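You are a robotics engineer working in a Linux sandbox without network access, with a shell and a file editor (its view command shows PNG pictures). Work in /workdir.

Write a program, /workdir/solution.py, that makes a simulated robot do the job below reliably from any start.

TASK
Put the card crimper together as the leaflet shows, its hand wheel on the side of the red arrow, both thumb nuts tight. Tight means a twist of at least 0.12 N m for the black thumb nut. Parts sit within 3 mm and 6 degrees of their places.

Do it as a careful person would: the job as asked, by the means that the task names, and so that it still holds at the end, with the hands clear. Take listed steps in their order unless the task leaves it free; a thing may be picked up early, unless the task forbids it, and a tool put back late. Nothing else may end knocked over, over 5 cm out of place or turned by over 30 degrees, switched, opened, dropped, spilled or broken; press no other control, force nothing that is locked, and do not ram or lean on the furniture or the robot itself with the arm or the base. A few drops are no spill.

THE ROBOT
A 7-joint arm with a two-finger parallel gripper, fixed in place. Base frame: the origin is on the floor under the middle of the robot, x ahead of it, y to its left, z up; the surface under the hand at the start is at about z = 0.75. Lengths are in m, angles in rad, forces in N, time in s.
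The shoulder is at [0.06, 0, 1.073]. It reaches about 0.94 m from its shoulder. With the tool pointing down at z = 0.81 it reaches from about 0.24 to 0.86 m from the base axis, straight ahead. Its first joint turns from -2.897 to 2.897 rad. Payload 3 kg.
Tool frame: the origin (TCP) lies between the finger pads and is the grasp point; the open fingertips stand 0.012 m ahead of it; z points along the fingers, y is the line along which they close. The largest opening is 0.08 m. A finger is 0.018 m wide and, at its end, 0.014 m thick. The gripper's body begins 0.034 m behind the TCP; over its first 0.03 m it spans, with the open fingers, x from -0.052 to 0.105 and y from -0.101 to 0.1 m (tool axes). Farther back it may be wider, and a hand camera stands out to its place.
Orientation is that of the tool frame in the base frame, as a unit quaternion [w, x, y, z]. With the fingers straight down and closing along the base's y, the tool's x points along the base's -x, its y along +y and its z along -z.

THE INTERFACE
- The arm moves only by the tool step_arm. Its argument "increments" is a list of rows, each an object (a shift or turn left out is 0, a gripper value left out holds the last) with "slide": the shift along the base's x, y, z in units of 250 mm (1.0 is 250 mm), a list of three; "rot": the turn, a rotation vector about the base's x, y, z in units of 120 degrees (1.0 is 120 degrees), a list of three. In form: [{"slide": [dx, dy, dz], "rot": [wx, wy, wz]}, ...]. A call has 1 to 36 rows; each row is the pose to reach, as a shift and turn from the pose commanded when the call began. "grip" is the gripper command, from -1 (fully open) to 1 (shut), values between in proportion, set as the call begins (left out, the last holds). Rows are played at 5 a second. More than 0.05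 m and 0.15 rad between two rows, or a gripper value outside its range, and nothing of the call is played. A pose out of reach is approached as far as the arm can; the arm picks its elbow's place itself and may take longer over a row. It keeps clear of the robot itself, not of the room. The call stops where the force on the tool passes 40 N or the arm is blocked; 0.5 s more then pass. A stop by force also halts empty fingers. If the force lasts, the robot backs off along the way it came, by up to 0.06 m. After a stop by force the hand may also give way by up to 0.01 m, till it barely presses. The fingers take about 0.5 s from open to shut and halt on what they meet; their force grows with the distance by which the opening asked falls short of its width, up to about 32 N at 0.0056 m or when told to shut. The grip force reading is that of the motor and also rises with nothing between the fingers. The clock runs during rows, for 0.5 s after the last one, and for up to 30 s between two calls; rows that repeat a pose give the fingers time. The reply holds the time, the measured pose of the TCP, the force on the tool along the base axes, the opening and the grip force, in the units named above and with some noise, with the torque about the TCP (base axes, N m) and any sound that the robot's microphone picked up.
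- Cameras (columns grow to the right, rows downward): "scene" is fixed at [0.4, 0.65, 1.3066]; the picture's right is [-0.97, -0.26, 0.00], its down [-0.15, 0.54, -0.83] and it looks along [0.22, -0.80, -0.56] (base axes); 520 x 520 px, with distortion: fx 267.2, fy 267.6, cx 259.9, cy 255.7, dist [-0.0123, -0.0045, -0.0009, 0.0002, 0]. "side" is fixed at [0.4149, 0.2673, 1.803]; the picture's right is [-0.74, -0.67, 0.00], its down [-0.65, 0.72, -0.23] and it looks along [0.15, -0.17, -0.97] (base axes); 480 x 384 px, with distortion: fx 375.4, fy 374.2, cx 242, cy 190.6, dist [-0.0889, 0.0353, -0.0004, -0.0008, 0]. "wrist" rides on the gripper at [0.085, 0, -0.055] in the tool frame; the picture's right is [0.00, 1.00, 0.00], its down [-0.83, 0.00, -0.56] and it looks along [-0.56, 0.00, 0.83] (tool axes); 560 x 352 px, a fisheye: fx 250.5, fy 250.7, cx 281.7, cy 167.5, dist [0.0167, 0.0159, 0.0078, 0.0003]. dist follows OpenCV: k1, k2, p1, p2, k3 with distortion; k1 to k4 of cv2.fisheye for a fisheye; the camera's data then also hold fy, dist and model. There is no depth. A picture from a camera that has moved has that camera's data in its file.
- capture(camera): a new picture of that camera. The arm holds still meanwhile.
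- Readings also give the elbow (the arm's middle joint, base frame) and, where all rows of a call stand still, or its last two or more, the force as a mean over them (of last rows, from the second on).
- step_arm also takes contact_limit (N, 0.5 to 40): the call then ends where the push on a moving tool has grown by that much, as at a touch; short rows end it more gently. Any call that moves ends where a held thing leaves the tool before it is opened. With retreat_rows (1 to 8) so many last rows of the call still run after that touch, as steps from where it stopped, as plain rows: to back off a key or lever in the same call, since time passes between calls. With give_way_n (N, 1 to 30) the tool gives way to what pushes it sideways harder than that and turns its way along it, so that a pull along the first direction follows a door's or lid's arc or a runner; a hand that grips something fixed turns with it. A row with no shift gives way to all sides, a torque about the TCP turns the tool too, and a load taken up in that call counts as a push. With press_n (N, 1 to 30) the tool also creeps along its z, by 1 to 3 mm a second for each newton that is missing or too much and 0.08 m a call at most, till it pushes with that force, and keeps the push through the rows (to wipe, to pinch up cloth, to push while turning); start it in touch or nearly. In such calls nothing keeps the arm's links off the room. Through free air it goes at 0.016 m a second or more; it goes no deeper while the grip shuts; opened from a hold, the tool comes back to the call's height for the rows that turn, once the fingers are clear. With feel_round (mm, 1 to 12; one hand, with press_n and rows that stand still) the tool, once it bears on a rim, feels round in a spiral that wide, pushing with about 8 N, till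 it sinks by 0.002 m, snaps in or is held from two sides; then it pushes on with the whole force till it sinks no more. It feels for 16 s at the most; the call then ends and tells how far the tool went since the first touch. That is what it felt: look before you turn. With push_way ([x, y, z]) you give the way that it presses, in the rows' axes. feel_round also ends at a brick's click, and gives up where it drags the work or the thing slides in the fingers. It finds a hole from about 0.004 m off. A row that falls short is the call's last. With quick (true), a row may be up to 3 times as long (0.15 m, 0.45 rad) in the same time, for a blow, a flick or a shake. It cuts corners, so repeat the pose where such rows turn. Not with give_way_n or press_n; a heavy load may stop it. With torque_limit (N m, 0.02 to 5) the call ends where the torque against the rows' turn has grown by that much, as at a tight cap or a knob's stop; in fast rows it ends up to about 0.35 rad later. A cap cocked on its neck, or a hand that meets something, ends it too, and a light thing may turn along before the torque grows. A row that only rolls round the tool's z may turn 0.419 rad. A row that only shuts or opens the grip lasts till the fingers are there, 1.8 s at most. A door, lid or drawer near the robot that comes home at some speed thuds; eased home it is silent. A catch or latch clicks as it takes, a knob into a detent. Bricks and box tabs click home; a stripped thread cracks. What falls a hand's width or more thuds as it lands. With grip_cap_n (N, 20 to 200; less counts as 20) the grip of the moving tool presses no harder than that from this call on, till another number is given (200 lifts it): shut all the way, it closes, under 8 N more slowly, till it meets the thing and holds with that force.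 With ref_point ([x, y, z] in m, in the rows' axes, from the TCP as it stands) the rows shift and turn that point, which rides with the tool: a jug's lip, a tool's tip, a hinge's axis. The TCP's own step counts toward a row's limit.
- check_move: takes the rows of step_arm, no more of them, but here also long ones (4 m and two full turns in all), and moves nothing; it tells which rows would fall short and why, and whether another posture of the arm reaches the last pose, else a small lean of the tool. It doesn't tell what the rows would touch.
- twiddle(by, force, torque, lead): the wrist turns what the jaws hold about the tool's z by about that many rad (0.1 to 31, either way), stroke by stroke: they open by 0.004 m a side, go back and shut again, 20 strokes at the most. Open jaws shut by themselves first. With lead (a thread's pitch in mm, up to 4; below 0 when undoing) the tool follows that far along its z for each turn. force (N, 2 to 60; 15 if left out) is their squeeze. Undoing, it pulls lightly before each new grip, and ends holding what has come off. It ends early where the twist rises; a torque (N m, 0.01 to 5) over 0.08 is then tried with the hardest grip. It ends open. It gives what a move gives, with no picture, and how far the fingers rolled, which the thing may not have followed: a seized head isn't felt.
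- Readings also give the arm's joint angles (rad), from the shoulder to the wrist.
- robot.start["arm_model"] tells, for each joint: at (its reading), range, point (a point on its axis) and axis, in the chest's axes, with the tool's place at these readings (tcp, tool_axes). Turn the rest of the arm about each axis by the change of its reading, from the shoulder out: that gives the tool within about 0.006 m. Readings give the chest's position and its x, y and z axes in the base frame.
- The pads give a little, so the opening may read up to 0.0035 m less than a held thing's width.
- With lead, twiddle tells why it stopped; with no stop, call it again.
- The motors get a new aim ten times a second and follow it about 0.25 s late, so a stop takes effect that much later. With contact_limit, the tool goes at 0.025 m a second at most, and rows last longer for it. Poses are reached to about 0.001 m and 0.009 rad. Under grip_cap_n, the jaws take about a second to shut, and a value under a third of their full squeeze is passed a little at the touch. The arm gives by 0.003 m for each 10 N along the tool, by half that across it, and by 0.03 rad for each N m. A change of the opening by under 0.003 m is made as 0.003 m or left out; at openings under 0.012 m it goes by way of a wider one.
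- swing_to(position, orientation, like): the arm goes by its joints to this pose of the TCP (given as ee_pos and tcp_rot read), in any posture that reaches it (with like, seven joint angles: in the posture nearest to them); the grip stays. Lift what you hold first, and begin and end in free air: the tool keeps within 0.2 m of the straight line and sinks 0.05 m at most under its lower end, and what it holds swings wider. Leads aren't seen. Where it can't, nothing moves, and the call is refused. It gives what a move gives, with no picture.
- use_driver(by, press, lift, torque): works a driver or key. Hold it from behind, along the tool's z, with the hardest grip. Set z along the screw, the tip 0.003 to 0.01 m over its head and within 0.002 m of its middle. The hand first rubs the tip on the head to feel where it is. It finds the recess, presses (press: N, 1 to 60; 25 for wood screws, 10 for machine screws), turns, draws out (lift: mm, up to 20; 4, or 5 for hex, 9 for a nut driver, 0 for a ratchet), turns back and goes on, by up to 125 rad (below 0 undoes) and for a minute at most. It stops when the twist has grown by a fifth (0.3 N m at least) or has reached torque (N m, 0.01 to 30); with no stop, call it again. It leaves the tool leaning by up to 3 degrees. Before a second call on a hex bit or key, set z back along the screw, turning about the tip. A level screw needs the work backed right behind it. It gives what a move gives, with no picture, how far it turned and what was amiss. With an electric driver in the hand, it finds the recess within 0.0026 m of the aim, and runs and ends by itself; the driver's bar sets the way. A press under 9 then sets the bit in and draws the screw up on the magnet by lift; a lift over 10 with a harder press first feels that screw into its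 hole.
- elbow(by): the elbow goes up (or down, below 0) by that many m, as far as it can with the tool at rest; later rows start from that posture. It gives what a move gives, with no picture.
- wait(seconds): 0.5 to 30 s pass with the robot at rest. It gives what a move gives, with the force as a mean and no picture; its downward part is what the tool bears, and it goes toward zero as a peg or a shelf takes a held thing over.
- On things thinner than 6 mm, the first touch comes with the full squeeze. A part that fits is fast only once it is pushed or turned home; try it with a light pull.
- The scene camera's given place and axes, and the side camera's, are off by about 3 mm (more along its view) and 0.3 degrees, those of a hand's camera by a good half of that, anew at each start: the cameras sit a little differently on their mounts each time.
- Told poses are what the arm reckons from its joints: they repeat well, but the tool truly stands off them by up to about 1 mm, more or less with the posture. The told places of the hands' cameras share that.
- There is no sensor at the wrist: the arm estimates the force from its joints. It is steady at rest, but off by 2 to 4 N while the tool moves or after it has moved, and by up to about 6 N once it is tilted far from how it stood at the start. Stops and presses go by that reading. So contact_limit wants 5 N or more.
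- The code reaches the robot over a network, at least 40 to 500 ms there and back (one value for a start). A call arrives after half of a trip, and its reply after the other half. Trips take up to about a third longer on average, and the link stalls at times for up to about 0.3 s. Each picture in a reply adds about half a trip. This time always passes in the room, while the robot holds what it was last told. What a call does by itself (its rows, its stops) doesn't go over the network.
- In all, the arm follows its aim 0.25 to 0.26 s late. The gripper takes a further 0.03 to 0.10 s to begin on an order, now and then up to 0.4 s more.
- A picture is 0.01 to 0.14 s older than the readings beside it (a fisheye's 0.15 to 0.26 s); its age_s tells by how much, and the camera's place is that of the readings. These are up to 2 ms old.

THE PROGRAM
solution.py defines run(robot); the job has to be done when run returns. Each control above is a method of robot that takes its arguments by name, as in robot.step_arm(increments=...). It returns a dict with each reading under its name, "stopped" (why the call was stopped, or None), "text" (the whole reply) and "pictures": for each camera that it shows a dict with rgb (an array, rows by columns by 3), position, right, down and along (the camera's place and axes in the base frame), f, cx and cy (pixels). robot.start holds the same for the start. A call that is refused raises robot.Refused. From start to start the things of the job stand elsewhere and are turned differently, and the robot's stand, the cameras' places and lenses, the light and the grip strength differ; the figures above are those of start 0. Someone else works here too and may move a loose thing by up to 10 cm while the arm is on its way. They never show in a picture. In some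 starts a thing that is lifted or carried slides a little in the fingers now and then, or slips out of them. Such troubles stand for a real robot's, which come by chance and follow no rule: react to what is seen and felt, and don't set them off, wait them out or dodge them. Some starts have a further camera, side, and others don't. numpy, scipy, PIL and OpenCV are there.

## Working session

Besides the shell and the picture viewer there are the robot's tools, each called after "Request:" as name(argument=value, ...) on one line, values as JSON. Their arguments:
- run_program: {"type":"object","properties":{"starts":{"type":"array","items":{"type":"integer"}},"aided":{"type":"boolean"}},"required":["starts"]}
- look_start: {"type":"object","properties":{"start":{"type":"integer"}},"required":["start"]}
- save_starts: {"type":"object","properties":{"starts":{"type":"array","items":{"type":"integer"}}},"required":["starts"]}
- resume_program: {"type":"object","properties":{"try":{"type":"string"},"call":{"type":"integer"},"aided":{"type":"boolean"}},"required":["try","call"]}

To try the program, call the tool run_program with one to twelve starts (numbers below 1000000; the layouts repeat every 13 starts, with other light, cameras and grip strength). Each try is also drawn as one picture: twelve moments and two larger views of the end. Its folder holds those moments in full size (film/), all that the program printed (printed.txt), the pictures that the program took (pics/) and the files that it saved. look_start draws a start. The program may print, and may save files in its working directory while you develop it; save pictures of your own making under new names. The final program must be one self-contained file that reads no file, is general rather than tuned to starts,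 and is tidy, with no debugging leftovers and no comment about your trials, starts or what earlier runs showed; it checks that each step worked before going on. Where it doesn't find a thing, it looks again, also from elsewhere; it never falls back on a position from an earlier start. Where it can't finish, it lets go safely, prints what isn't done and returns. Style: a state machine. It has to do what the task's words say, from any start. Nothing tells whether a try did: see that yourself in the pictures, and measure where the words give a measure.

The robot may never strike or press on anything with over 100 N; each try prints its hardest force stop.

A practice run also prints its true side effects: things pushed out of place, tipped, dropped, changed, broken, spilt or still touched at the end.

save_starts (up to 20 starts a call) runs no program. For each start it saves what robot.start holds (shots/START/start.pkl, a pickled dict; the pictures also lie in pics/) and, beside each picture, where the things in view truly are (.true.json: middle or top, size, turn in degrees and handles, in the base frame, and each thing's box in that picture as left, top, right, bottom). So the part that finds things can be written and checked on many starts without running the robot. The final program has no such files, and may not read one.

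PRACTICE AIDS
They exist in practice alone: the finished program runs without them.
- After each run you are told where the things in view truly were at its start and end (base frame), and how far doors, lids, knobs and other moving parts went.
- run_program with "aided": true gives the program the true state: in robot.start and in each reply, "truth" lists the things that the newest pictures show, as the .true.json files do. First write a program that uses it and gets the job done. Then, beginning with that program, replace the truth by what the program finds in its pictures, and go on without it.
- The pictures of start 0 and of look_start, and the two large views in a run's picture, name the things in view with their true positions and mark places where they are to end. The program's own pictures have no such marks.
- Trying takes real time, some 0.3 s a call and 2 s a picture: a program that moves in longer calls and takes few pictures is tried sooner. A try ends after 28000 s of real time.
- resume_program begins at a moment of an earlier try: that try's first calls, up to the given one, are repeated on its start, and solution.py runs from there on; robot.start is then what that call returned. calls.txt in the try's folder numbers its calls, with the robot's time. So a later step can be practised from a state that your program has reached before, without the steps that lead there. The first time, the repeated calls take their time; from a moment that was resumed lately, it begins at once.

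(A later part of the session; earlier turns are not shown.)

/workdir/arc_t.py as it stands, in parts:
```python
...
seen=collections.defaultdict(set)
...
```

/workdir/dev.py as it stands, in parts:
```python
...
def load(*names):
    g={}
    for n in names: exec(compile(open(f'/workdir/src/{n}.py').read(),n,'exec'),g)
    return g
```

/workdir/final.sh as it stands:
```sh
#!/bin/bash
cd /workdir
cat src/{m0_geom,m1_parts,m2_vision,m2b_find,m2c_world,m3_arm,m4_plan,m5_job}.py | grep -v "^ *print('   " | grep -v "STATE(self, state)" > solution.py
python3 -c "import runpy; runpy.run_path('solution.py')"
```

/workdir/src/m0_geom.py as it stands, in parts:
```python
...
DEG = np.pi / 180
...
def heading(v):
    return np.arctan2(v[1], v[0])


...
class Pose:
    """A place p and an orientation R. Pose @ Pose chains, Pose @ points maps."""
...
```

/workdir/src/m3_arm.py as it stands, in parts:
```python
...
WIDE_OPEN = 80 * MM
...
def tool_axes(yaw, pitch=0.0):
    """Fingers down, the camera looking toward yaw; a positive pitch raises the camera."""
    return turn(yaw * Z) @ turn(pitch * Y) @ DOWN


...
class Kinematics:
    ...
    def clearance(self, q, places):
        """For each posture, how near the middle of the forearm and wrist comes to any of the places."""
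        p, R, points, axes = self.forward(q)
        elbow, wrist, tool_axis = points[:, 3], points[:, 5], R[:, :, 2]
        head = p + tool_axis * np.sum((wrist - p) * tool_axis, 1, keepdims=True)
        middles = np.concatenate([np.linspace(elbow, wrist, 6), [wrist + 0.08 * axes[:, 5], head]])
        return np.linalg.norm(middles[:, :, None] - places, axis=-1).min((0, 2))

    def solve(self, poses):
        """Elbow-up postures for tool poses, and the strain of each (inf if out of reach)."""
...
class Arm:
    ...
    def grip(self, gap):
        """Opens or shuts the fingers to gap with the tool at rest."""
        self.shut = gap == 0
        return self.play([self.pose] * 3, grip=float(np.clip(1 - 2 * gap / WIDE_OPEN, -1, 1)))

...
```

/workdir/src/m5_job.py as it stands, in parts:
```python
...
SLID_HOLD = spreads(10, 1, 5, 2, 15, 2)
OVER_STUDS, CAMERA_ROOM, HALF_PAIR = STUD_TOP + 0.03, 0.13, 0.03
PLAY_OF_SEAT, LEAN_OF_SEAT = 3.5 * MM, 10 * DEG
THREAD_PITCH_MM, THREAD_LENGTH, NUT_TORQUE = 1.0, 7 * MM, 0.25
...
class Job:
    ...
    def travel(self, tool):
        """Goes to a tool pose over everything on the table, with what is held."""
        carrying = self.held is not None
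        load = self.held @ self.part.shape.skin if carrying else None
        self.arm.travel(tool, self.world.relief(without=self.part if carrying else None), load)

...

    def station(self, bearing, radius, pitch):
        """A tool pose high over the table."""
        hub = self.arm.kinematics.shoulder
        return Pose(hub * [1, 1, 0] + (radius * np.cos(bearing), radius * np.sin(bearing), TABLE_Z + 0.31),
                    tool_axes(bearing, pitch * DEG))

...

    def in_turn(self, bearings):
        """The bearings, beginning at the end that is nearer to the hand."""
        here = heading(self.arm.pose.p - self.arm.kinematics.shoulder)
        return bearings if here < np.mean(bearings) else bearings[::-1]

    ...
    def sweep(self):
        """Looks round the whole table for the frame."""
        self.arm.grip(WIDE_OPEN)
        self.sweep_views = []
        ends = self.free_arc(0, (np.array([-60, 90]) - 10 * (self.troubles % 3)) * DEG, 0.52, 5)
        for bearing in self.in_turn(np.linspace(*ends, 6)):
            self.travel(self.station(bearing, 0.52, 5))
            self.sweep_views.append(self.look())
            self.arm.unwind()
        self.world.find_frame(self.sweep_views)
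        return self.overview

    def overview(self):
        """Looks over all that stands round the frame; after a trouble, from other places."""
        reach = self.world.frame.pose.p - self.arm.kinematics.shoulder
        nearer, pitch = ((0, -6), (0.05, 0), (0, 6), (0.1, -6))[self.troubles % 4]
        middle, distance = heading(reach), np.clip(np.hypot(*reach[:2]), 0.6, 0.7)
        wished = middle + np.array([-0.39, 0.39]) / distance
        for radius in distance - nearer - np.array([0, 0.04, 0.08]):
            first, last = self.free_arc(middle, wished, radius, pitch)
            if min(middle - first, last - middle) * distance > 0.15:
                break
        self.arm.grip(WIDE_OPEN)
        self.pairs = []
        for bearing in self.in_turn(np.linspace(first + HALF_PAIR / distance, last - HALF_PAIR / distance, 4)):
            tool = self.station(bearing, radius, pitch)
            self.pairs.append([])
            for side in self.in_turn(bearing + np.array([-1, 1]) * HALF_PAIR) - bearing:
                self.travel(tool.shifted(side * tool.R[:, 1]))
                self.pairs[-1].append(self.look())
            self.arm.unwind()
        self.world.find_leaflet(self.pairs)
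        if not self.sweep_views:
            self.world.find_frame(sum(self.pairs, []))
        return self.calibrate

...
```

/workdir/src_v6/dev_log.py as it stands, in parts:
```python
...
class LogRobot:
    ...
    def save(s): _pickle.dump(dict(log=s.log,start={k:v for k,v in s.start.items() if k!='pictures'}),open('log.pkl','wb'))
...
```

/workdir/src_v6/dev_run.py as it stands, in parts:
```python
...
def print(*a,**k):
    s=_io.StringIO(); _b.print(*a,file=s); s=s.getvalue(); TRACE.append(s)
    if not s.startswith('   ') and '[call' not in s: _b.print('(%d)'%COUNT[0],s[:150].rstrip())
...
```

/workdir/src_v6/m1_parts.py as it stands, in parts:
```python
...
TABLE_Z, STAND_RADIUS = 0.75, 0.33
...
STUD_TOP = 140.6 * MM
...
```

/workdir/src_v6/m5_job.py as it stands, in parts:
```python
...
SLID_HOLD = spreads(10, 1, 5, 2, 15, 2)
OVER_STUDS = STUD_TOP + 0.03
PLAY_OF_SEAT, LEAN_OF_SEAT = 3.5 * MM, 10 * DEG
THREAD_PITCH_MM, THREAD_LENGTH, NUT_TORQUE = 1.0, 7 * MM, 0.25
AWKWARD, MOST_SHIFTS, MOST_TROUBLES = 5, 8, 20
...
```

```bash
cd /workdir && python3 - <<'EOF'
def sub(f,a,b):
    s=open(f).read(); assert s.count(a)==1,(f,a); open(f,'w').write(s.replace(a,b))
s=open('src/m5_job.py').read()
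a=s.index('    def station(self'); b=s.index('    def in_turn(self')
s=s[:a]+'''    def station(self, bearing, radius, height, pitch):
        """A tool pose high over the table."""
        hub = self.arm.kinematics.shoulder
        return Pose(hub * [1, 1, 0] + (radius * np.cos(bearing), radius * np.sin(bearing), TABLE_Z + height),
                    tool_axes(bearing, pitch * DEG))

    def free_arc(self, middle, ends, radius, pitch):
        """The first and last bearing and the height of an arc of stations that keeps the arm off the fixed cameras.
        It stops short of a camera, or passes under one that hangs close to its middle."""
        kinematics, bearings = self.arm.kinematics, np.linspace(*ends, 61)
        for height in STATION_HEIGHTS:
            postures = kinematics.solve([self.station(bearing, radius, height, pitch) for bearing in bearings])[0]
            barred = bearings[kinematics.clearance(postures, self.fixed_cameras) < CAMERA_ROOM]
            if np.all(np.abs(barred - middle) * radius > 0.12):
                return barred[barred < middle].max(initial=ends[0]), barred[barred > middle].min(initial=ends[1]), height
        return *ends, STATION_HEIGHTS[-1]

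'''+s[b:]
open('src/m5_job.py','w').write(s)
sub('src/m5_job.py','''        ends = self.free_arc(0, (np.array([-60, 90]) - 10 * (self.troubles % 3)) * DEG, 0.52, 5)
        for bearing in self.in_turn(np.linspace(*ends, 6)):
            self.travel(self.station(bearing, 0.52, 5))
''','''        first, last, height = self.free_arc(0, (np.array([-60, 90]) - 10 * (self.troubles % 3)) * DEG, 0.52, 5)
        for bearing in self.in_turn(np.linspace(first, last, 6)):
            self.travel(self.station(bearing, 0.52, height, 5))
''')
s=open('src/m5_job.py').read()
a=s.index("        middle, distance = heading(reach)"); b=s.index("            self.pairs.append([])")
s=s[:a]+'''        middle, distance = heading(reach), np.clip(np.hypot(*reach[:2]), 0.6, 0.7)
        radius = distance - nearer
        first, last, height = self.free_arc(middle, middle + np.array([-0.39, 0.39]) / distance, radius, pitch)
        self.arm.grip(WIDE_OPEN)
        self.pairs = []
        for bearing in self.in_turn(np.linspace(first + HALF_PAIR / distance, last - HALF_PAIR / distance, 4)):
            tool = self.station(bearing, radius, height, pitch)
'''+s[b:]
open('src/m5_job.py','w').write(s)
sub('src/m5_job.py','''OVER_STUDS, CAMERA_ROOM, HALF_PAIR = STUD_TOP + 0.03, 0.13, 0.03
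''','''OVER_STUDS = STUD_TOP + 0.03
STATION_HEIGHTS, CAMERA_ROOM, HALF_PAIR = (0.31, 0.27, 0.23, 0.19), 0.13, 0.03
''')
s=open('arc_t.py').read()
a=s.index("        for radius in"); 
s=s[:a]+'''        a,b,h=job.free_arc(middle,wished,distance,-6)
        if abs(b-a-np.ptp(wished))>1e-6 or h<0.31:
            print('   ',cam,'SEEN' if cam in seen[s%13] else '    ','start %.2f'%c0,'sweep',(np.array(e[:2])/DEG).round(),e[2],'overview height %.2f'%h,((np.array([a,b])-middle)*distance).round(2))
'''
open('arc_t.py','w').write(s)
EOF
./final.sh; OMP_NUM_THREADS=1 python3 arc_t.py; python3 - <<'EOF'
import glob,json,numpy as np
out={}
for f in glob.glob('/workdir/runs/*/pics/000_scene.json'):
    s=int(f.split('start')[1].split('/')[0]); p=np.round(json.load(open(f))['position'],2).tolist()
    if p[2]<1.4: out[s]=(s%13,p)
for s in sorted(out,key=lambda s:out[s]): print(s,out[s])
EOF
```

```text
L10 frame bearing 14 r 0.50 hand bearing 53
    (0.4, 0.5, 1.31)      start 0.13 sweep [-60.  47.] 0.31 overview height 0.31 [-0.39  0.3 ]
L11 frame bearing 10 r 0.56 hand bearing 7
    (0.4, 0.5, 1.31)      start 0.40 sweep [-60.  47.] 0.31 overview height 0.31 [-0.39  0.32]
L12 frame bearing 55 r 0.56 hand bearing 94
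    (0.05, 0.5, 1.31) SEEN start 0.09 sweep [-60.  67.] 0.31 overview height 0.31 [-0.39  0.14]
    (0.05, 0.65, 1.31) SEEN start 0.13 sweep [-60.  87.] 0.31 overview height 0.31 [-0.39  0.29]
    (0.22, 0.5, 1.31)      start 0.21 sweep [-60.  50.] 0.31 overview height 0.23 [-0.39  0.39]
    (0.22, 0.65, 1.31)      start 0.23 sweep [-60.  90.] 0.31 overview height 0.31 [-0.39  0.16]
    (0.4, 0.5, 1.31)      start 0.38 sweep [-60.  47.] 0.31 overview height 0.19 [-0.39  0.39]
L0 frame bearing 7 r 0.58 hand bearing -10
    (0.4, 0.5, 1.31) SEEN start 0.48 sweep [-60.  47.] 0.31 overview height 0.31 [-0.39  0.36]
L1 frame bearing -44 r 0.57 hand bearing -33
    (0.05, -0.5, 1.31) SEEN start 0.39 sweep [-60.  90.] 0.31 overview height 0.31 [-0.36  0.39]
    (0.22, -0.65, 1.31)      start 0.45 sweep [-60.  90.] 0.31 overview height 0.31 [-0.27  0.39]
    (0.22, -0.5, 1.31)      start 0.32 sweep [-60.  90.] 0.31 overview height 0.31 [-0.17  0.39]
    (0.4, -0.5, 1.31)      start 0.25 sweep [-47.  90.] 0.31 overview height 0.19 [-0.39  0.39]
L2 frame bearing 1 r 0.58 hand bearing 10
L3 frame bearing 18 r 0.64 hand bearing 41
    (0.22, 0.5, 1.31)      start 0.23 sweep [-60.  50.] 0.31 overview height 0.31 [-0.39  0.38]
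    (0.4, 0.5, 1.31)      start 0.23 sweep [-60.  47.] 0.31 overview height 0.31 [-0.39  0.22]
L4 frame bearing 1 r 0.50 hand bearing 30
L5 frame bearing 56 r 0.74 hand bearing 38
    (0.05, 0.5, 1.31)      start 0.33 sweep [-60.  67.] 0.31 overview height 0.31 [-0.39  0.26]
    (0.05, 0.65, 1.31)      start 0.44 sweep [-60.  87.] 0.31 overview height 0.31 [-0.39  0.22]
    (0.22, 0.5, 1.31)      start 0.23 sweep [-60.  50.] 0.31 overview height 0.19 [-0.39  0.39]
    (0.22, 0.65, 1.31) SEEN start 0.37 sweep [-60.  90.] 0.31 overview height 0.23 [-0.39  0.22]
    (0.4, 0.5, 1.31)      start 0.22 sweep [-60.  47.] 0.31 overview height 0.23 [-0.39  0.39]
    (0.4, 0.65, 1.31)      start 0.37 sweep [-60.  90.] 0.31 overview height 0.23 [-0.39  0.39]
L6 frame bearing 1 r 0.51 hand bearing -1
L7 frame bearing 53 r 0.60 hand bearing 60
    (0.05, 0.5, 1.31)      start 0.23 sweep [-60.  67.] 0.31 overview height 0.31 [-0.39  0.17]
    (0.05, 0.65, 1.31) SEEN start 0.36 sweep [-60.  87.] 0.31 overview height 0.31 [-0.39  0.31]
    (0.22, 0.5, 1.31)      start 0.18 sweep [-60.  50.] 0.31 overview height 0.23 [-0.39  0.39]
    (0.22, 0.65, 1.31)      start 0.32 sweep [-60.  90.] 0.31 overview height 0.31 [-0.39  0.17]
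    (0.4, 0.5, 1.31)      start 0.23 sweep [-60.  47.] 0.31 overview height 0.19 [-0.39  0.39]
L8 frame bearing 18 r 0.64 hand bearing 29
    (0.22, 0.5, 1.31)      start 0.28 sweep [-60.  50.] 0.31 overview height 0.31 [-0.39  0.38]
    (0.4, 0.5, 1.31)      start 0.28 sweep [-60.  47.] 0.31 overview height 0.31 [-0.39  0.22]
L9 frame bearing 5 r 0.55 hand bearing 5
130 (0, [0.4, 0.5, 1.31])
156 (0, [0.4, 0.65, 1.31])
0 (0, [0.4, 0.65, 1.31])
157 (1, [0.05, -0.5, 1.31])
118 (1, [0.4, -0.65, 1.31])
106 (2, [0.05, -0.65, 1.31])
158 (2, [0.05, 0.65, 1.31])
3 (3, [0.05, -0.5, 1.31])
172 (3, [0.05, 0.5, 1.31])
146 (3, [0.05, 0.5, 1.31])
133 (3, [0.05, 0.5, 1.31])
160 (4, [0.05, 0.5, 1.31])
173 (4, [0.05, 0.5, 1.31])
134 (4, [0.22, 0.5, 1.31])
108 (4, [0.22, 0.5, 1.31])
5 (5, [0.22, 0.65, 1.31])
162 (6, [0.05, 0.5, 1.31])
149 (6, [0.05, 0.5, 1.31])
175 (6, [0.05, 0.5, 1.31])
7 (7, [0.05, 0.65, 1.31])
163 (7, [0.05, 0.65, 1.31])
111 (7, [0.4, 0.65, 1.31])
8 (8, [0.22, 0.65, 1.31])
151 (8, [0.22, 0.65, 1.31])
112 (8, [0.4, 0.65, 1.31])
113 (9, [0.22, 0.5, 1.31])
11 (11, [0.05, 0.5, 1.31])
102 (11, [0.05, 0.5, 1.31])
128 (11, [0.22, 0.5, 1.31])
141 (11, [0.22, 0.5, 1.31])
103 (12, [0.05, 0.5, 1.31])
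142 (12, [0.05, 0.65, 1.31])
```

```bash
cd /workdir && python3 - <<'EOF'
def sub(f,a,b):
    s=open(f).read(); assert s.count(a)==1,(f,a); open(f,'w').write(s.replace(a,b))
sub('src/m5_job.py','''                return barred[barred < middle].max(initial=ends[0]), barred[barred > middle].min(initial=ends[1]), height
''','''                before, after = barred[barred < middle], barred[barred > middle]
                return before.max(initial=ends[0]), after.min(initial=ends[1]), height
''')
EOF
./final.sh; awk 'length > 120' solution.py; ./b.sh; wc -l solution.py; cat build.sh
```

```text
1988 solution.py
#!/bin/bash
cd /workdir; for n in "$@"; do cat src/$n.py; done > solution.py; python3 -c "import runpy; runpy.run_path('solution.py')"
```

Request:
run_program(starts=[5,103,163,157,130,141,173,175,111])

```text
start 5: the program ran to its end; ended at 917 s after 324 calls; force stops 0; side effects: none; picture: runs/028_start5/film.png
truly, at the start (base frame, m): crimper frame middle [0.476, 0.608, 0.82], turned 62.0 degrees; hand wheel roller middle [0.318, 0.842, 0.785], turned -67.0 degrees; plain roller middle [0.223, 0.786, 0.776], turned -100.0 degrees; brass pressure block middle [0.579, 0.337, 0.762], turned 40.0 degrees; brass pressure block middle [0.596, 0.424, 0.773], turned -137.0 degrees; crimper bridge middle [0.656, 0.486, 0.771], turned -45.0 degrees; black thumb nut middle [0.56, 0.498, 0.766], turned -164.0 degrees; black thumb nut middle [0.661, 0.385, 0.766], turned 79.0 degrees
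truly, at the end (base frame, m): crimper frame middle [0.454, 0.577, 0.82], turned 63.0 degrees; hand wheel roller middle [0.459, 0.588, 0.794], turned 63.0 degrees; plain roller middle [0.454, 0.577, 0.83], turned -117.0 degrees; brass pressure block middle [0.421, 0.515, 0.851], turned 63.0 degrees; brass pressure block middle [0.486, 0.64, 0.851], turned -117.0 degrees; crimper bridge middle [0.453, 0.578, 0.871], turned 63.0 degrees; black thumb nut middle [0.469, 0.648, 0.885], turned 180.0 degrees; black thumb nut middle [0.438, 0.507, 0.885], turned 154.0 degrees; crimper leaflet middle [0.642, 0.803, 0.883], turned -44.0 degrees; bridge board middle [0.628, 0.458, 0.758], turned -45.0 degrees; roller cradle middle [0.278, 0.826, 0.769], turned -67.0 degrees
(324) The crimper is together and both thumb nuts are tight.

start 103: the program ran to its end; ended at 993 s after 375 calls; force stops 0; side effects: none; picture: runs/028_start103/film.png
truly, at the start (base frame, m): crimper frame middle [0.381, 0.458, 0.82], turned 82.0 degrees; hand wheel roller middle [0.33, 0.769, 0.785], turned -35.0 degrees; plain roller middle [0.134, 0.608, 0.768], turned 141.0 degrees; brass pressure block middle [0.71, 0.3, 0.773], turned -159.0 degrees; brass pressure block middle [0.594, 0.454, 0.773], turned 105.0 degrees; crimper bridge middle [0.704, 0.402, 0.771], turned -55.0 degrees; black thumb nut middle [0.614, 0.393, 0.766], turned 162.0 degrees; black thumb nut middle [0.666, 0.282, 0.766], turned 71.0 degrees; bridge board middle [0.671, 0.379, 0.758], turned -55.0 degrees
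truly, at the end (base frame, m): crimper frame middle [0.38, 0.457, 0.82], turned 82.0 degrees; hand wheel roller middle [0.382, 0.469, 0.794], turned 82.0 degrees; plain roller middle [0.38, 0.458, 0.829], turned 82.0 degrees; brass pressure block middle [0.371, 0.388, 0.85], turned -98.0 degrees; brass pressure block middle [0.391, 0.527, 0.851], turned -98.0 degrees; crimper bridge middle [0.381, 0.457, 0.87], turned -98.0 degrees; black thumb nut middle [0.389, 0.385, 0.885], turned 131.0 degrees; black thumb nut middle [0.372, 0.529, 0.885], turned 24.0 degrees; roller cradle middle [0.305, 0.737, 0.769], turned -35.0 degrees; crimper leaflet middle [0.568, 0.792, 0.883], turned -42.0 degrees; bridge board middle [0.671, 0.379, 0.758], turned -55.0 degrees
(55) align: stopped in row 14: the held thing left the tool; the commanded pose is now the measured one
(151) pick: the plain roller has moved
(375) The crimper is together and both thumb nuts are tight.

start 163: the program ran to its end; ended at 954 s after 270 calls; force stops 0; side effects: none; picture: runs/028_start163/film.png
truly, at the start (base frame, m): crimper frame middle [0.422, 0.475, 0.82], turned -21.0 degrees; hand wheel roller middle [0.329, 0.765, 0.785], turned -57.0 degrees; plain roller middle [0.116, 0.663, 0.768], turned -64.0 degrees; brass pressure block middle [0.676, 0.305, 0.773], turned -54.0 degrees; brass pressure block middle [0.622, 0.262, 0.765], turned 32.0 degrees; crimper bridge middle [0.722, 0.37, 0.771], turned -51.0 degrees; black thumb nut middle [0.607, 0.325, 0.766], turned -51.0 degrees; black thumb nut middle [0.729, 0.269, 0.766], turned 32.0 degrees
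truly, at the end (base frame, m): crimper frame middle [0.422, 0.475, 0.82], turned -21.0 degrees; hand wheel roller middle [0.432, 0.471, 0.794], turned -21.0 degrees; plain roller middle [0.422, 0.474, 0.83], turned -21.0 degrees; brass pressure block middle [0.487, 0.45, 0.851], turned -21.0 degrees; brass pressure block middle [0.356, 0.5, 0.851], turned 159.0 degrees; crimper bridge middle [0.423, 0.474, 0.871], turned 159.0 degrees; black thumb nut middle [0.494, 0.467, 0.885], turned -116.0 degrees; black thumb nut middle [0.35, 0.483, 0.885], turned 62.0 degrees; crimper leaflet middle [0.627, 0.745, 0.883], turned -44.0 degrees; bridge board middle [0.691, 0.345, 0.758], turned -51.0 degrees
(270) The crimper is together and both thumb nuts are tight.

start 157: the program ran to its end; ended at 865 s after 288 calls; force stops 0; side effects: none; picture: runs/028_start157/film.png
truly, at the start (base frame, m): crimper frame middle [0.474, -0.396, 0.82], turned -66.0 degrees; hand wheel roller middle [0.811, -0.214, 0.776], turned -8.0 degrees; plain roller middle [0.7, -0.113, 0.776], turned -128.0 degrees; brass pressure block middle [0.339, -0.549, 0.773], turned -140.0 degrees; brass pressure block middle [0.319, -0.591, 0.773], turned 140.0 degrees; crimper bridge middle [0.383, -0.626, 0.771], turned -132.0 degrees; black thumb nut middle [0.377, -0.506, 0.766], turned -132.0 degrees; black thumb nut middle [0.239, -0.594, 0.762], turned -175.0 degrees; roller cradle middle [0.721, -0.189, 0.769], turned -142.0 degrees
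truly, at the end (base frame, m): crimper frame middle [0.47, -0.395, 0.82], turned -65.0 degrees; hand wheel roller middle [0.475, -0.405, 0.794], turned -65.0 degrees; plain roller middle [0.47, -0.395, 0.83], turned 115.0 degrees; brass pressure block middle [0.499, -0.459, 0.851], turned -66.0 degrees; brass pressure block middle [0.441, -0.332, 0.851], turned -65.0 degrees; crimper bridge middle [0.47, -0.396, 0.871], turned 115.0 degrees; black thumb nut middle [0.517, -0.451, 0.885], turned 136.0 degrees; black thumb nut middle [0.424, -0.34, 0.885], turned 100.0 degrees; crimper leaflet middle [0.638, -0.66, 0.883], turned -138.0 degrees; bridge board middle [0.353, -0.6, 0.758], turned -132.0 degrees; roller cradle middle [0.721, -0.189, 0.769], turned -142.0 degrees
(288) The crimper is together and both thumb nuts are tight.

start 130: the program ran to its end; ended at 1187 s after 410 calls; force stops 0; side effects: none; picture: runs/028_start130/film.png
truly, at the start (base frame, m): crimper frame middle [0.638, 0.068, 0.82], turned -9.0 degrees; hand wheel roller middle [0.758, 0.336, 0.785], turned -100.0 degrees; plain roller middle [0.619, 0.357, 0.774], turned -10.0 degrees; brass pressure block middle [0.684, -0.278, 0.773], turned 71.0 degrees; brass pressure block middle [0.723, -0.125, 0.773], turned -106.0 degrees; crimper bridge middle [0.778, -0.213, 0.771], turned -92.0 degrees; black thumb nut middle [0.626, -0.221, 0.758], turned 98.0 degrees; black thumb nut middle [0.659, -0.055, 0.758], turned -74.0 degrees; bridge board middle [0.738, -0.212, 0.758], turned -92.0 degrees
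truly, at the end (base frame, m): crimper frame middle [0.638, 0.068, 0.82], turned -9.0 degrees; hand wheel roller middle [0.649, 0.066, 0.794], turned -9.0 degrees; plain roller middle [0.638, 0.068, 0.83], turned -9.0 degrees; brass pressure block middle [0.708, 0.057, 0.851], turned 171.0 degrees; brass pressure block middle [0.569, 0.079, 0.851], turned -9.0 degrees; crimper bridge middle [0.638, 0.069, 0.871], turned -9.0 degrees; black thumb nut middle [0.566, 0.06, 0.885], turned 165.0 degrees; black thumb nut middle [0.71, 0.076, 0.885], turned -53.0 degrees; crimper leaflet middle [0.929, 0.185, 0.883], turned -91.0 degrees; roller cradle middle [0.717, 0.344, 0.769], turned -100.0 degrees; bridge board middle [0.738, -0.212, 0.758], turned -92.0 degrees
(117) pick: the brass block has moved
(161) align: stopped in row 11: the held thing left the tool; the commanded pose is now the measured one
(234) pick: the brass block has slipped out
(410) The crimper is together and both thumb nuts are tight.

start 141: the program ran to its end; ended at 1178 s after 469 calls; force stops 0; side effects: none; picture: runs/028_start141/film.png
truly, at the start (base frame, m): crimper frame middle [0.609, 0.1, 0.82], turned 102.0 degrees; hand wheel roller middle [0.708, 0.39, 0.785], turned -89.0 degrees; plain roller middle [0.623, 0.399, 0.785], turned -89.0 degrees; brass pressure block middle [0.546, -0.155, 0.759], turned 69.0 degrees; brass pressure block middle [0.681, -0.322, 0.759], turned 10.0 degrees; crimper bridge middle [0.707, -0.173, 0.771], turned -92.0 degrees; black thumb nut middle [0.629, -0.144, 0.766], turned -165.0 degrees; black thumb nut middle [0.589, -0.254, 0.766], turned -122.0 degrees; bridge board middle [0.667, -0.172, 0.758], turned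 -92.0 degrees; crimper leaflet middle [0.882, -0.015, 0.883], turned -94.0 degrees
truly, at the end (base frame, m): crimper frame middle [0.609, 0.1, 0.82], turned 102.0 degrees; hand wheel roller middle [0.607, 0.111, 0.794], turned 101.0 degrees; plain roller middle [0.61, 0.1, 0.83], turned -78.0 degrees; brass pressure block middle [0.624, 0.031, 0.851], turned 102.0 degrees; brass pressure block middle [0.596, 0.169, 0.851], turned 101.0 degrees; crimper bridge middle [0.608, 0.099, 0.871], turned 102.0 degrees; black thumb nut middle [0.642, 0.035, 0.885], turned 165.0 degrees; black thumb nut middle [0.577, 0.165, 0.885], turned 149.0 degrees; roller cradle middle [0.666, 0.39, 0.769], turned -89.0 degrees; crimper leaflet middle [0.882, -0.015, 0.883], turned -94.0 degrees
(117) set_down: stopped in row 5: the held thing left the tool; the commanded pose is now the measured one
(277) pick: the bridge has slipped out
(386) align: stopped in row 8: the held thing left the tool; the commanded pose is now the measured one
(469) The crimper is together and both thumb nuts are tight.

start 173: the program ran to its end; ended at 800 s after 260 calls; force stops 0; side effects: none; picture: runs/028_start173/film.png
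truly, at the start (base frame, m): crimper frame middle [0.565, 0.006, 0.82], turned 169.0 degrees; hand wheel roller middle [0.8, 0.203, 0.771], turned -84.0 degrees; plain roller middle [0.565, 0.244, 0.773], turned 32.0 degrees; brass pressure block middle [0.703, -0.391, 0.765], turned -52.0 degrees; brass pressure block middle [0.61, -0.204, 0.773], turned 114.0 degrees; crimper bridge middle [0.71, -0.25, 0.771], turned -94.0 degrees; black thumb nut middle [0.595, -0.254, 0.766], turned -67.0 degrees; black thumb nut middle [0.616, -0.302, 0.766], turned 80.0 degrees; roller cradle middle [0.667, 0.216, 0.769], turned -90.0 degrees
truly, at the end (base frame, m): crimper frame middle [0.564, 0.006, 0.82], turned 169.0 degrees; hand wheel roller middle [0.554, 0.008, 0.794], turned 168.0 degrees; plain roller middle [0.565, 0.007, 0.83], turned 169.0 degrees; brass pressure block middle [0.632, -0.008, 0.851], turned -12.0 degrees; brass pressure block middle [0.496, 0.021, 0.851], turned 168.0 degrees; crimper bridge middle [0.564, 0.007, 0.871], turned 169.0 degrees; black thumb nut middle [0.637, 0.011, 0.885], turned 159.0 degrees; black thumb nut middle [0.492, 0.002, 0.885], turned 70.0 degrees; roller cradle middle [0.667, 0.216, 0.769], turned -90.0 degrees; bridge board middle [0.67, -0.247, 0.758], turned -94.0 degrees
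(260) The crimper is together and both thumb nuts are tight.

start 175: the program ran to its end; ended at 927 s after 321 calls; force stops 0; side effects: none; picture: runs/028_start175/film.png
truly, at the start (base frame, m): crimper frame middle [0.57, 0.005, 0.82], turned -15.0 degrees; hand wheel roller middle [0.725, 0.233, 0.785], turned -96.0 degrees; plain roller middle [0.642, 0.252, 0.785], turned -96.0 degrees; brass pressure block middle [0.701, -0.151, 0.765], turned 1.0 degrees; brass pressure block middle [0.645, -0.309, 0.773], turned 18.0 degrees; crimper bridge middle [0.712, -0.312, 0.771], turned -111.0 degrees; black thumb nut middle [0.662, -0.203, 0.766], turned -111.0 degrees; black thumb nut middle [0.574, -0.312, 0.76], turned 139.0 degrees; bridge board middle [0.674, -0.298, 0.758], turned -111.0 degrees
truly, at the end (base frame, m): crimper frame middle [0.57, 0.006, 0.82], turned -15.0 degrees; hand wheel roller middle [0.58, 0.004, 0.794], turned -15.0 degrees; plain roller middle [0.57, 0.007, 0.83], turned -15.0 degrees; brass pressure block middle [0.638, -0.012, 0.851], turned -15.0 degrees; brass pressure block middle [0.502, 0.024, 0.851], turned 165.0 degrees; crimper bridge middle [0.569, 0.006, 0.871], turned 165.0 degrees; black thumb nut middle [0.642, 0.007, 0.885], turned -51.0 degrees; black thumb nut middle [0.497, 0.006, 0.885], turned -142.0 degrees; crimper leaflet middle [0.915, -0.039, 0.883], turned -92.0 degrees; roller cradle middle [0.683, 0.238, 0.769], turned -96.0 degrees; bridge board middle [0.674, -0.298, 0.758], turned -111.0 degrees
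(114) examine: the brass block is not where it was seen
(231) insert: the bridge does not go in
(321) The crimper is together and both thumb nuts are tight.

start 111: the program ran to its end; ended at 904 s after 304 calls; force stops 0; side effects: none; picture: runs/028_start111/film.png
truly, at the start (base frame, m): crimper frame middle [0.422, 0.475, 0.82], turned -21.0 degrees; hand wheel roller middle [0.329, 0.765, 0.785], turned -57.0 degrees; plain roller middle [0.116, 0.663, 0.768], turned -64.0 degrees; brass pressure block middle [0.676, 0.305, 0.773], turned -54.0 degrees; brass pressure block middle [0.622, 0.262, 0.765], turned 32.0 degrees; crimper bridge middle [0.722, 0.37, 0.771], turned -51.0 degrees; black thumb nut middle [0.607, 0.325, 0.766], turned -51.0 degrees; black thumb nut middle [0.729, 0.269, 0.766], turned 32.0 degrees
truly, at the end (base frame, m): crimper frame middle [0.422, 0.475, 0.82], turned -21.0 degrees; hand wheel roller middle [0.432, 0.471, 0.794], turned -22.0 degrees; plain roller middle [0.422, 0.475, 0.83], turned -21.0 degrees; brass pressure block middle [0.487, 0.449, 0.851], turned -21.0 degrees; brass pressure block middle [0.356, 0.5, 0.851], turned 159.0 degrees; crimper bridge middle [0.422, 0.474, 0.871], turned 159.0 degrees; black thumb nut middle [0.494, 0.467, 0.885], turned 175.0 degrees; black thumb nut middle [0.35, 0.483, 0.885], turned 125.0 degrees; crimper leaflet middle [0.627, 0.745, 0.883], turned -44.0 degrees; bridge board middle [0.69, 0.345, 0.758], turned -51.0 degrees
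(205) pick: the thumb nut has moved
(304) The crimper is together and both thumb nuts are tight.
```

```bash
cd /workdir && OMP_NUM_THREADS=1 python3 camclear.py 028; cat > src/dev_low.py <<'EOF'


_arc=Job.free_arc
def _low(self,middle,ends,radius,pitch):
    if middle==0: return _arc(self,middle,ends,radius,pitch)
    return *ends,STATION_HEIGHTS[-1]
Job.free_arc=_low
EOF
./build.sh m0_geom m1_parts m2_vision m2b_find m2c_world m3_arm m4_plan m5_job dev_run dev_low
```

```text
(0) 103 L12 [0.05 0.5  1.31] start 0.45 {'EXAMINE': 0.17, 'OVERVIEW': 0.18, 'PICK': 0.18, 'RECOVER': 0.18, 'CALIBRATE': 0.2, 'SWEEP': 0.2, 'ALIGN': 0.24}
(0) 111 L7 [0.4  0.65 1.31] start 0.50 {'OVERVIEW': 0.21, 'EXAMINE': 0.21, 'PICK': 0.21, 'CALIBRATE': 0.22, 'VERIFY': 0.23, 'ALIGN': 0.23, 'RETIGHTEN': 0.
(0) 130 L0 [0.4  0.5  1.31] start 0.65 {'OVERVIEW': 0.16, 'SWEEP': 0.16, 'CALIBRATE': 0.17}
(0) 141 L11 [0.22 0.5  1.31] start 0.50 {'SWEEP': 0.2, 'OVERVIEW': 0.2, 'CALIBRATE': 0.22}
(0) 157 L1 [ 0.05 -0.5   1.31] start 0.39 {'OVERVIEW': 0.13, 'CALIBRATE': 0.13, 'EXAMINE': 0.24, 'PICK': 0.24}
(0) 163 L7 [0.05 0.65 1.31] start 0.41 {'OVERVIEW': 0.17, 'CALIBRATE': 0.17, 'SWEEP': 0.19, 'EXAMINE': 0.23, 'PICK': 0.23}
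(0) 173 L4 [0.05 0.5  1.31] start 0.49 {'SWEEP': 0.2}
(0) 175 L6 [0.05 0.5  1.31] start 0.53 {'SWEEP': 0.2, 'OVERVIEW': 0.2}
(0) 5 L5 [0.22 0.65 1.31] start 0.26 {'OVERVIEW': 0.15, 'CALIBRATE': 0.15, 'EXAMINE': 0.19, 'SWEEP': 0.2, 'PICK': 0.21, 'RETIGHTEN': 0.22, 'ALIGN': 0.23,
```

Request:
run_program(starts=[170,174,168,176,166], aided=true)

```text
start 170: the program ran to its end; ended at 1345 s after 502 calls; force stops 0; side effects: none; picture: runs/029_start170/film.png
truly, at the start (base frame, m): crimper frame middle [0.474, -0.396, 0.82], turned -66.0 degrees; hand wheel roller middle [0.811, -0.214, 0.776], turned -8.0 degrees; plain roller middle [0.7, -0.113, 0.776], turned -128.0 degrees; brass pressure block middle [0.339, -0.549, 0.773], turned -140.0 degrees; brass pressure block middle [0.319, -0.591, 0.773], turned 140.0 degrees; crimper bridge middle [0.383, -0.626, 0.771], turned -132.0 degrees; black thumb nut middle [0.377, -0.506, 0.766], turned -132.0 degrees; black thumb nut middle [0.239, -0.594, 0.762], turned -175.0 degrees; bridge board middle [0.353, -0.6, 0.758], turned -132.0 degrees
truly, at the end (base frame, m): crimper frame middle [0.473, -0.396, 0.82], turned -66.0 degrees; hand wheel roller middle [0.478, -0.406, 0.794], turned -66.0 degrees; plain roller middle [0.474, -0.395, 0.83], turned -66.0 degrees; brass pressure block middle [0.445, -0.332, 0.851], turned 114.0 degrees; brass pressure block middle [0.502, -0.46, 0.851], turned -66.0 degrees; crimper bridge middle [0.474, -0.395, 0.871], turned 114.0 degrees; black thumb nut middle [0.519, -0.452, 0.885], turned -15.0 degrees; black thumb nut middle [0.428, -0.339, 0.885], turned -59.0 degrees; crimper leaflet middle [0.638, -0.66, 0.883], turned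 -138.0 degrees; bridge board middle [0.353, -0.598, 0.758], turned -132.0 degrees; roller cradle middle [0.721, -0.189, 0.769], turned -142.0 degrees
(120) align: stopped in row 5: the held thing left the tool; the commanded pose is now the measured one
(163) align: stopped in row 6: the held thing left the tool; the commanded pose is now the measured one
(287) pick: the bridge has slipped out
(415) set_down: stopped in row 11: the held thing left the tool; the commanded pose is now the measured one
(502) The crimper is together and both thumb nuts are tight.

start 174: the program ran to its end; ended at 914 s after 325 calls; force stops 0; side effects: none; picture: runs/029_start174/film.png
truly, at the start (base frame, m): crimper frame middle [0.476, 0.608, 0.82], turned 62.0 degrees; hand wheel roller middle [0.318, 0.842, 0.785], turned -67.0 degrees; plain roller middle [0.223, 0.786, 0.776], turned -100.0 degrees; brass pressure block middle [0.579, 0.337, 0.762], turned 40.0 degrees; brass pressure block middle [0.596, 0.424, 0.773], turned -137.0 degrees; crimper bridge middle [0.656, 0.486, 0.771], turned -45.0 degrees; black thumb nut middle [0.56, 0.498, 0.766], turned -164.0 degrees; black thumb nut middle [0.661, 0.385, 0.766], turned 79.0 degrees
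truly, at the end (base frame, m): crimper frame middle [0.453, 0.579, 0.82], turned 63.0 degrees; hand wheel roller middle [0.458, 0.589, 0.794], turned 63.0 degrees; plain roller middle [0.453, 0.579, 0.83], turned -117.0 degrees; brass pressure block middle [0.422, 0.516, 0.851], turned -117.0 degrees; brass pressure block middle [0.485, 0.642, 0.851], turned 63.0 degrees; crimper bridge middle [0.454, 0.579, 0.871], turned -117.0 degrees; black thumb nut middle [0.468, 0.65, 0.885], turned -141.0 degrees; black thumb nut middle [0.438, 0.508, 0.885], turned -58.0 degrees; crimper leaflet middle [0.642, 0.803, 0.883], turned -44.0 degrees; bridge board middle [0.628, 0.458, 0.758], turned -45.0 degrees; roller cradle middle [0.278, 0.826, 0.769], turned -67.0 degrees
(325) The crimper is together and both thumb nuts are tight.

start 168: the program ran to its end; ended at 788 s after 268 calls; force stops 0; side effects: none; picture: runs/029_start168/film.png
truly, at the start (base frame, m): crimper frame middle [0.381, 0.458, 0.82], turned 82.0 degrees; hand wheel roller middle [0.33, 0.769, 0.785], turned -35.0 degrees; plain roller middle [0.134, 0.608, 0.768], turned 141.0 degrees; brass pressure block middle [0.71, 0.3, 0.773], turned -159.0 degrees; brass pressure block middle [0.594, 0.454, 0.773], turned 105.0 degrees; crimper bridge middle [0.704, 0.402, 0.771], turned -55.0 degrees; black thumb nut middle [0.614, 0.393, 0.766], turned 162.0 degrees; black thumb nut middle [0.666, 0.282, 0.766], turned 71.0 degrees
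truly, at the end (base frame, m): crimper frame middle [0.379, 0.458, 0.82], turned 82.0 degrees; hand wheel roller middle [0.381, 0.47, 0.794], turned 82.0 degrees; plain roller middle [0.38, 0.458, 0.83], turned 82.0 degrees; brass pressure block middle [0.369, 0.389, 0.851], turned -98.0 degrees; brass pressure block middle [0.389, 0.528, 0.851], turned -98.0 degrees; crimper bridge middle [0.379, 0.459, 0.871], turned -98.0 degrees; black thumb nut middle [0.37, 0.53, 0.885], turned -113.0 degrees; black thumb nut middle [0.388, 0.386, 0.885], turned 136.0 degrees; roller cradle middle [0.306, 0.735, 0.769], turned -35.0 degrees; crimper leaflet middle [0.568, 0.792, 0.883], turned -42.0 degrees; bridge board middle [0.671, 0.379, 0.758], turned -55.0 degrees
(268) The crimper is together and both thumb nuts are tight.

start 176: the program ran to its end; ended at 1987 s after 844 calls; force stops 0; side effects: none; picture: runs/029_start176/film.png
truly, at the start (base frame, m): crimper frame middle [0.422, 0.475, 0.82], turned -21.0 degrees; hand wheel roller middle [0.329, 0.765, 0.785], turned -57.0 degrees; plain roller middle [0.116, 0.663, 0.768], turned -64.0 degrees; brass pressure block middle [0.676, 0.305, 0.773], turned -54.0 degrees; brass pressure block middle [0.622, 0.262, 0.765], turned 32.0 degrees; crimper bridge middle [0.722, 0.37, 0.771], turned -51.0 degrees; black thumb nut middle [0.607, 0.325, 0.766], turned -51.0 degrees; black thumb nut middle [0.729, 0.269, 0.766], turned 32.0 degrees; bridge board middle [0.69, 0.345, 0.758], turned -51.0 degrees
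truly, at the end (base frame, m): crimper frame middle [0.422, 0.475, 0.82], turned -21.0 degrees; hand wheel roller middle [0.408, 0.821, 0.771], turned -49.0 degrees; plain roller middle [0.116, 0.663, 0.768], turned -64.0 degrees; brass pressure block middle [0.676, 0.305, 0.773], turned -54.0 degrees; brass pressure block middle [0.622, 0.262, 0.765], turned 32.0 degrees; crimper bridge middle [0.722, 0.37, 0.771], turned -51.0 degrees; black thumb nut middle [0.607, 0.325, 0.766], turned -51.0 degrees; black thumb nut middle [0.729, 0.269, 0.766], turned 32.0 degrees; crimper leaflet middle [0.632, 0.748, 0.883], turned -45.0 degrees; roller cradle middle [0.293, 0.743, 0.769], turned -57.0 degrees; teal t-shirt middle [0.102, 0.923, 0.782], its own corners (two of the hem, then the upper outer ends) [[0.155, 0.982, 0.751], [0.109, 0.926, 0.751], [-0.002, 0.958, 0.751], [0.195, 0.908, 0.751]], the middle of its top edge [0.026, 0.88, 0.755], 20% lying open
(55) align: stopped in row 1: the held thing left the tool; the commanded pose is now the measured one
(90) drag: the hand has no room to take the hand wheel roller
(124) drag: the hand has no room to take the hand wheel roller
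(174) drag: the hand has no room to take the hand wheel roller
(209) drag: the hand has no room to take the hand wheel roller
(249) examine: the plain roller is not where it was seen
(297) drag: the hand has no room to take the hand wheel roller
(332) drag: the hand has no room to take the hand wheel roller
(366) drag: the hand has no room to take the hand wheel roller
(415) drag: the hand has no room to take the hand wheel roller
(450) drag: the hand has no room to take the hand wheel roller
(485) drag: the hand has no room to take the hand wheel roller
(535) drag: the hand has no room to take the hand wheel roller
(570) drag: the hand has no room to take the hand wheel roller
(605) drag: the hand has no room to take the hand wheel roller
(656) drag: the hand has no room to take the hand wheel roller
(691) drag: the hand has no room to take the hand wheel roller
(725) drag: the hand has no room to take the hand wheel roller
(774) drag: the hand has no room to take the hand wheel roller
(808) drag: the hand has no room to take the hand wheel roller
(842) drag: the hand has no room to take the hand wheel roller
(844) Not done: fitting the hand wheel roller, fitting the plain roller, fitting a brass block, fitting a brass block, fitting the bridge, fitting a thumb n

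start 166: the program ran to its end; ended at 859 s after 290 calls; force stops 0; side effects: none; picture: runs/029_start166/film.png
truly, at the start (base frame, m): crimper frame middle [0.545, 0.117, 0.82], turned 91.0 degrees; hand wheel roller middle [0.714, 0.413, 0.785], turned -94.0 degrees; plain roller middle [0.631, 0.43, 0.785], turned -94.0 degrees; brass pressure block middle [0.587, -0.136, 0.773], turned 141.0 degrees; brass pressure block middle [0.762, -0.113, 0.765], turned 78.0 degrees; crimper bridge middle [0.702, -0.138, 0.771], turned -89.0 degrees; black thumb nut middle [0.638, -0.021, 0.761], turned 19.0 degrees; black thumb nut middle [0.62, -0.188, 0.766], turned -129.0 degrees; roller cradle middle [0.672, 0.417, 0.769], turned -94.0 degrees
truly, at the end (base frame, m): crimper frame middle [0.544, 0.117, 0.82], turned 91.0 degrees; hand wheel roller middle [0.544, 0.128, 0.794], turned 91.0 degrees; plain roller middle [0.544, 0.117, 0.83], turned -89.0 degrees; brass pressure block middle [0.542, 0.187, 0.851], turned -89.0 degrees; brass pressure block middle [0.545, 0.048, 0.851], turned 91.0 degrees; crimper bridge middle [0.543, 0.118, 0.871], turned -89.0 degrees; black thumb nut middle [0.564, 0.048, 0.885], turned -66.0 degrees; black thumb nut middle [0.524, 0.187, 0.885], turned -95.0 degrees; roller cradle middle [0.672, 0.417, 0.769], turned -94.0 degrees
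(290) The crimper is together and both thumb nuts are tight.
```

View /workdir/runs/029_start176/film.png

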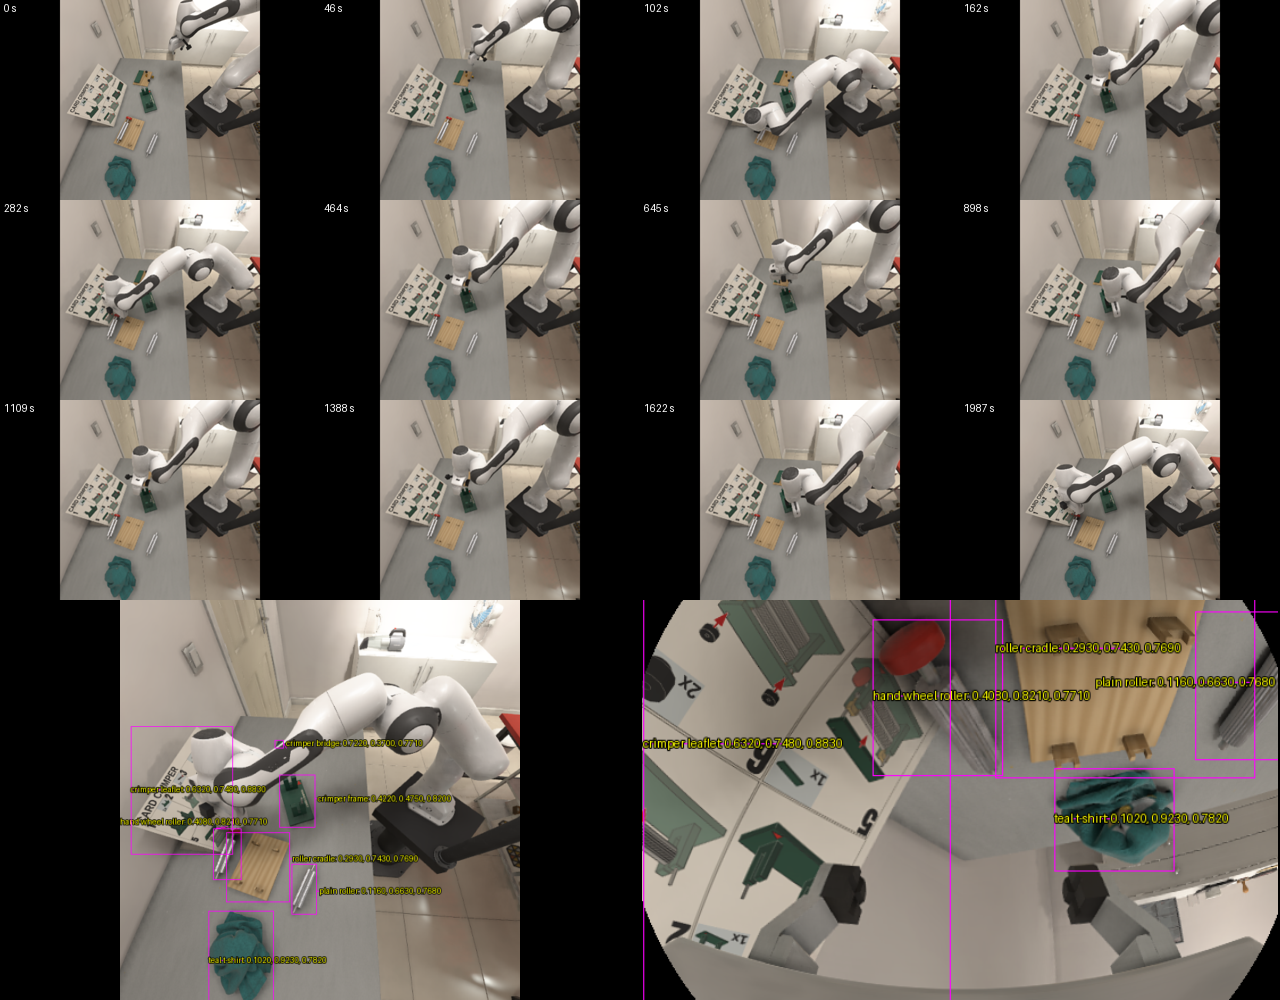

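```bash
cd /workdir && head -50 runs/029_start176/trace.txt | cut -c1-260; python3 - <<'EOF'
from PIL import Image, ImageDraw
import glob
s=176
caps=[int(l.split()[0]) for l in open(f'runs/029_start{s}/calls.txt') if 'capture' in l]
pics=sorted(glob.glob(f'runs/029_start{s}/pics/*_wrist.png'))[1:]
want=[c for c in caps if 42<c<92]
print(want)
want=want[:3]+want[3:11:3]+want[-4:-2]+want[-2:]+[c for c in caps if c>115][:2]
S=Image.new('RGB',(560*3,352*4))
for k,c in enumerate(want[:12]):
    im=Image.open(pics[caps.index(c)]).convert('RGB'); ImageDraw.Draw(im).text((5,5),f'{s} call {c}',fill=(255,255,0)); S.paste(im,(k%3*560,(k//3)*352))
S.save('/tmp/ins.png')
EOF
```

```text
SWEEP [call 0, t 0, cpu 0] 
    frame 0.8 [422.56 476.46 749.49]
OVERVIEW [call 14, t 26, cpu 2] 
CALIBRATE [call 31, t 48, cpu 3] 
   found 0.8451901 0.8676717421054263 mount [ 1.36 -0.87  0.36 -0.48 -2.24 -0.66]
    bridge 0.87 [722.15 371.18 770.31]
    hand wheel roller 0.73 [322.37 774.73 784.91]
    plain roller 0.63 [115.38 663.88 767.42]
    brass block 0.69 [622.51 263.13 763.28]
    brass block 0.81 [677.94 306.35 771.07]
    thumb nut 0.82 [730.05 270.02 764.84]
    thumb nut 0.93 [607.14 325.95 765.05]
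    board 0.64 [292.95 743.65 749.45]
    board 0.75 [691.08 345.95 749.23]
   fittings [0.18 0.66 0.1  0.1 ]
   fittings [0.1  0.14 0.04 1.65]
HAUL [call 40, t 68, cpu 17] 
CHOOSE [call 40, t 68, cpu 17] 
EXAMINE [call 40, t 68, cpu 17] 
   examine hand wheel roller 0.69 [322.12 774.38 784.93] [0.1  0.07 0.99]
   plan 2.1 False [20.   -0.73  2.91] [ 0.    0.24 -0.97] 0.052000000000000005 [0.42 0.48 0.79]
PICK [call 46, t 96, cpu 20] [ 1.03  0.9   0.25  1.15 -0.16  1.04 -0.69]
   last look 0.65 [ 1.07 -0.07  0.3  -5.51 -3.59 -1.47]
   gap 0.0356 [-0.1 -0.2  0.5]
ALIGN [call 54, t 112, cpu 20] [ 1.16  1.08  0.14  1.08 -0.38  0.83 -0.7 ]
   [55 step_arm] stopped in row 1: the held thing left the tool; the commanded pose is now the measured one [] {'wrist_force': [1.9, -1.1, 1.2], 'ft_torque': [0.18, 0.27, 0.09], 'finger_gap': 0.0, "joints allow a turn about the tool's z of": [3.142, -3.142], '
align: stopped in row 1: the held thing left the tool; the commanded pose is now the measured one
RECOVER [call 55, t 113, cpu 20] 
OVERVIEW [call 58, t 120, cpu 20] 
   frame 0.83 True [ 0.43  0.45 -0.29  1.47 -1.49  0.46]
CALIBRATE [call 75, t 143, cpu 21] 
   found 0.86259466 0.877646049404796 mount [ 1.07 -0.67  0.18 -1.55 -0.22  2.61]
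    bridge 0.77 [722.47 369.47 769.12]
    hand wheel roller 0.66 [402.41 830.92 768.71]
    plain roller 0.36 [114.58 656.22 774.96]
    plain roller 0.37 [416.13  20.34 780.71]
    plain roller 0.34 [594.11 650.48 766.74]
    plain roller 0.32 [112.43 878.61 767.62]
    plain roller 0.36 [364.8  -12.31 763.16]
    plain roller 0.3 [446.48 -67.07 780.19]
    brass block 0.71 [622.2  262.23 763.67]
    brass block 0.78 [677.42 305.34 771.68]
    thumb nut 0.81 [729.25 268.81 765.09]
    thumb nut 0.92 [606.83 324.89 765.75]
    board 0.65 [293.83 743.18 749.34]
    board 0.67 [690.43 344.66 749.52]
   fittings [0.18 0.7  0.14 0.13]
   fittings [0.09 0.12 0.06 1.64]
HAUL [call 84, t 162, cpu 40] 
CHOOSE [call 84, t 162, cpu 40] 
[44, 46, 50, 61, 63, 65, 67, 69, 71, 73, 75, 78, 80, 82, 84, 88, 90]
```

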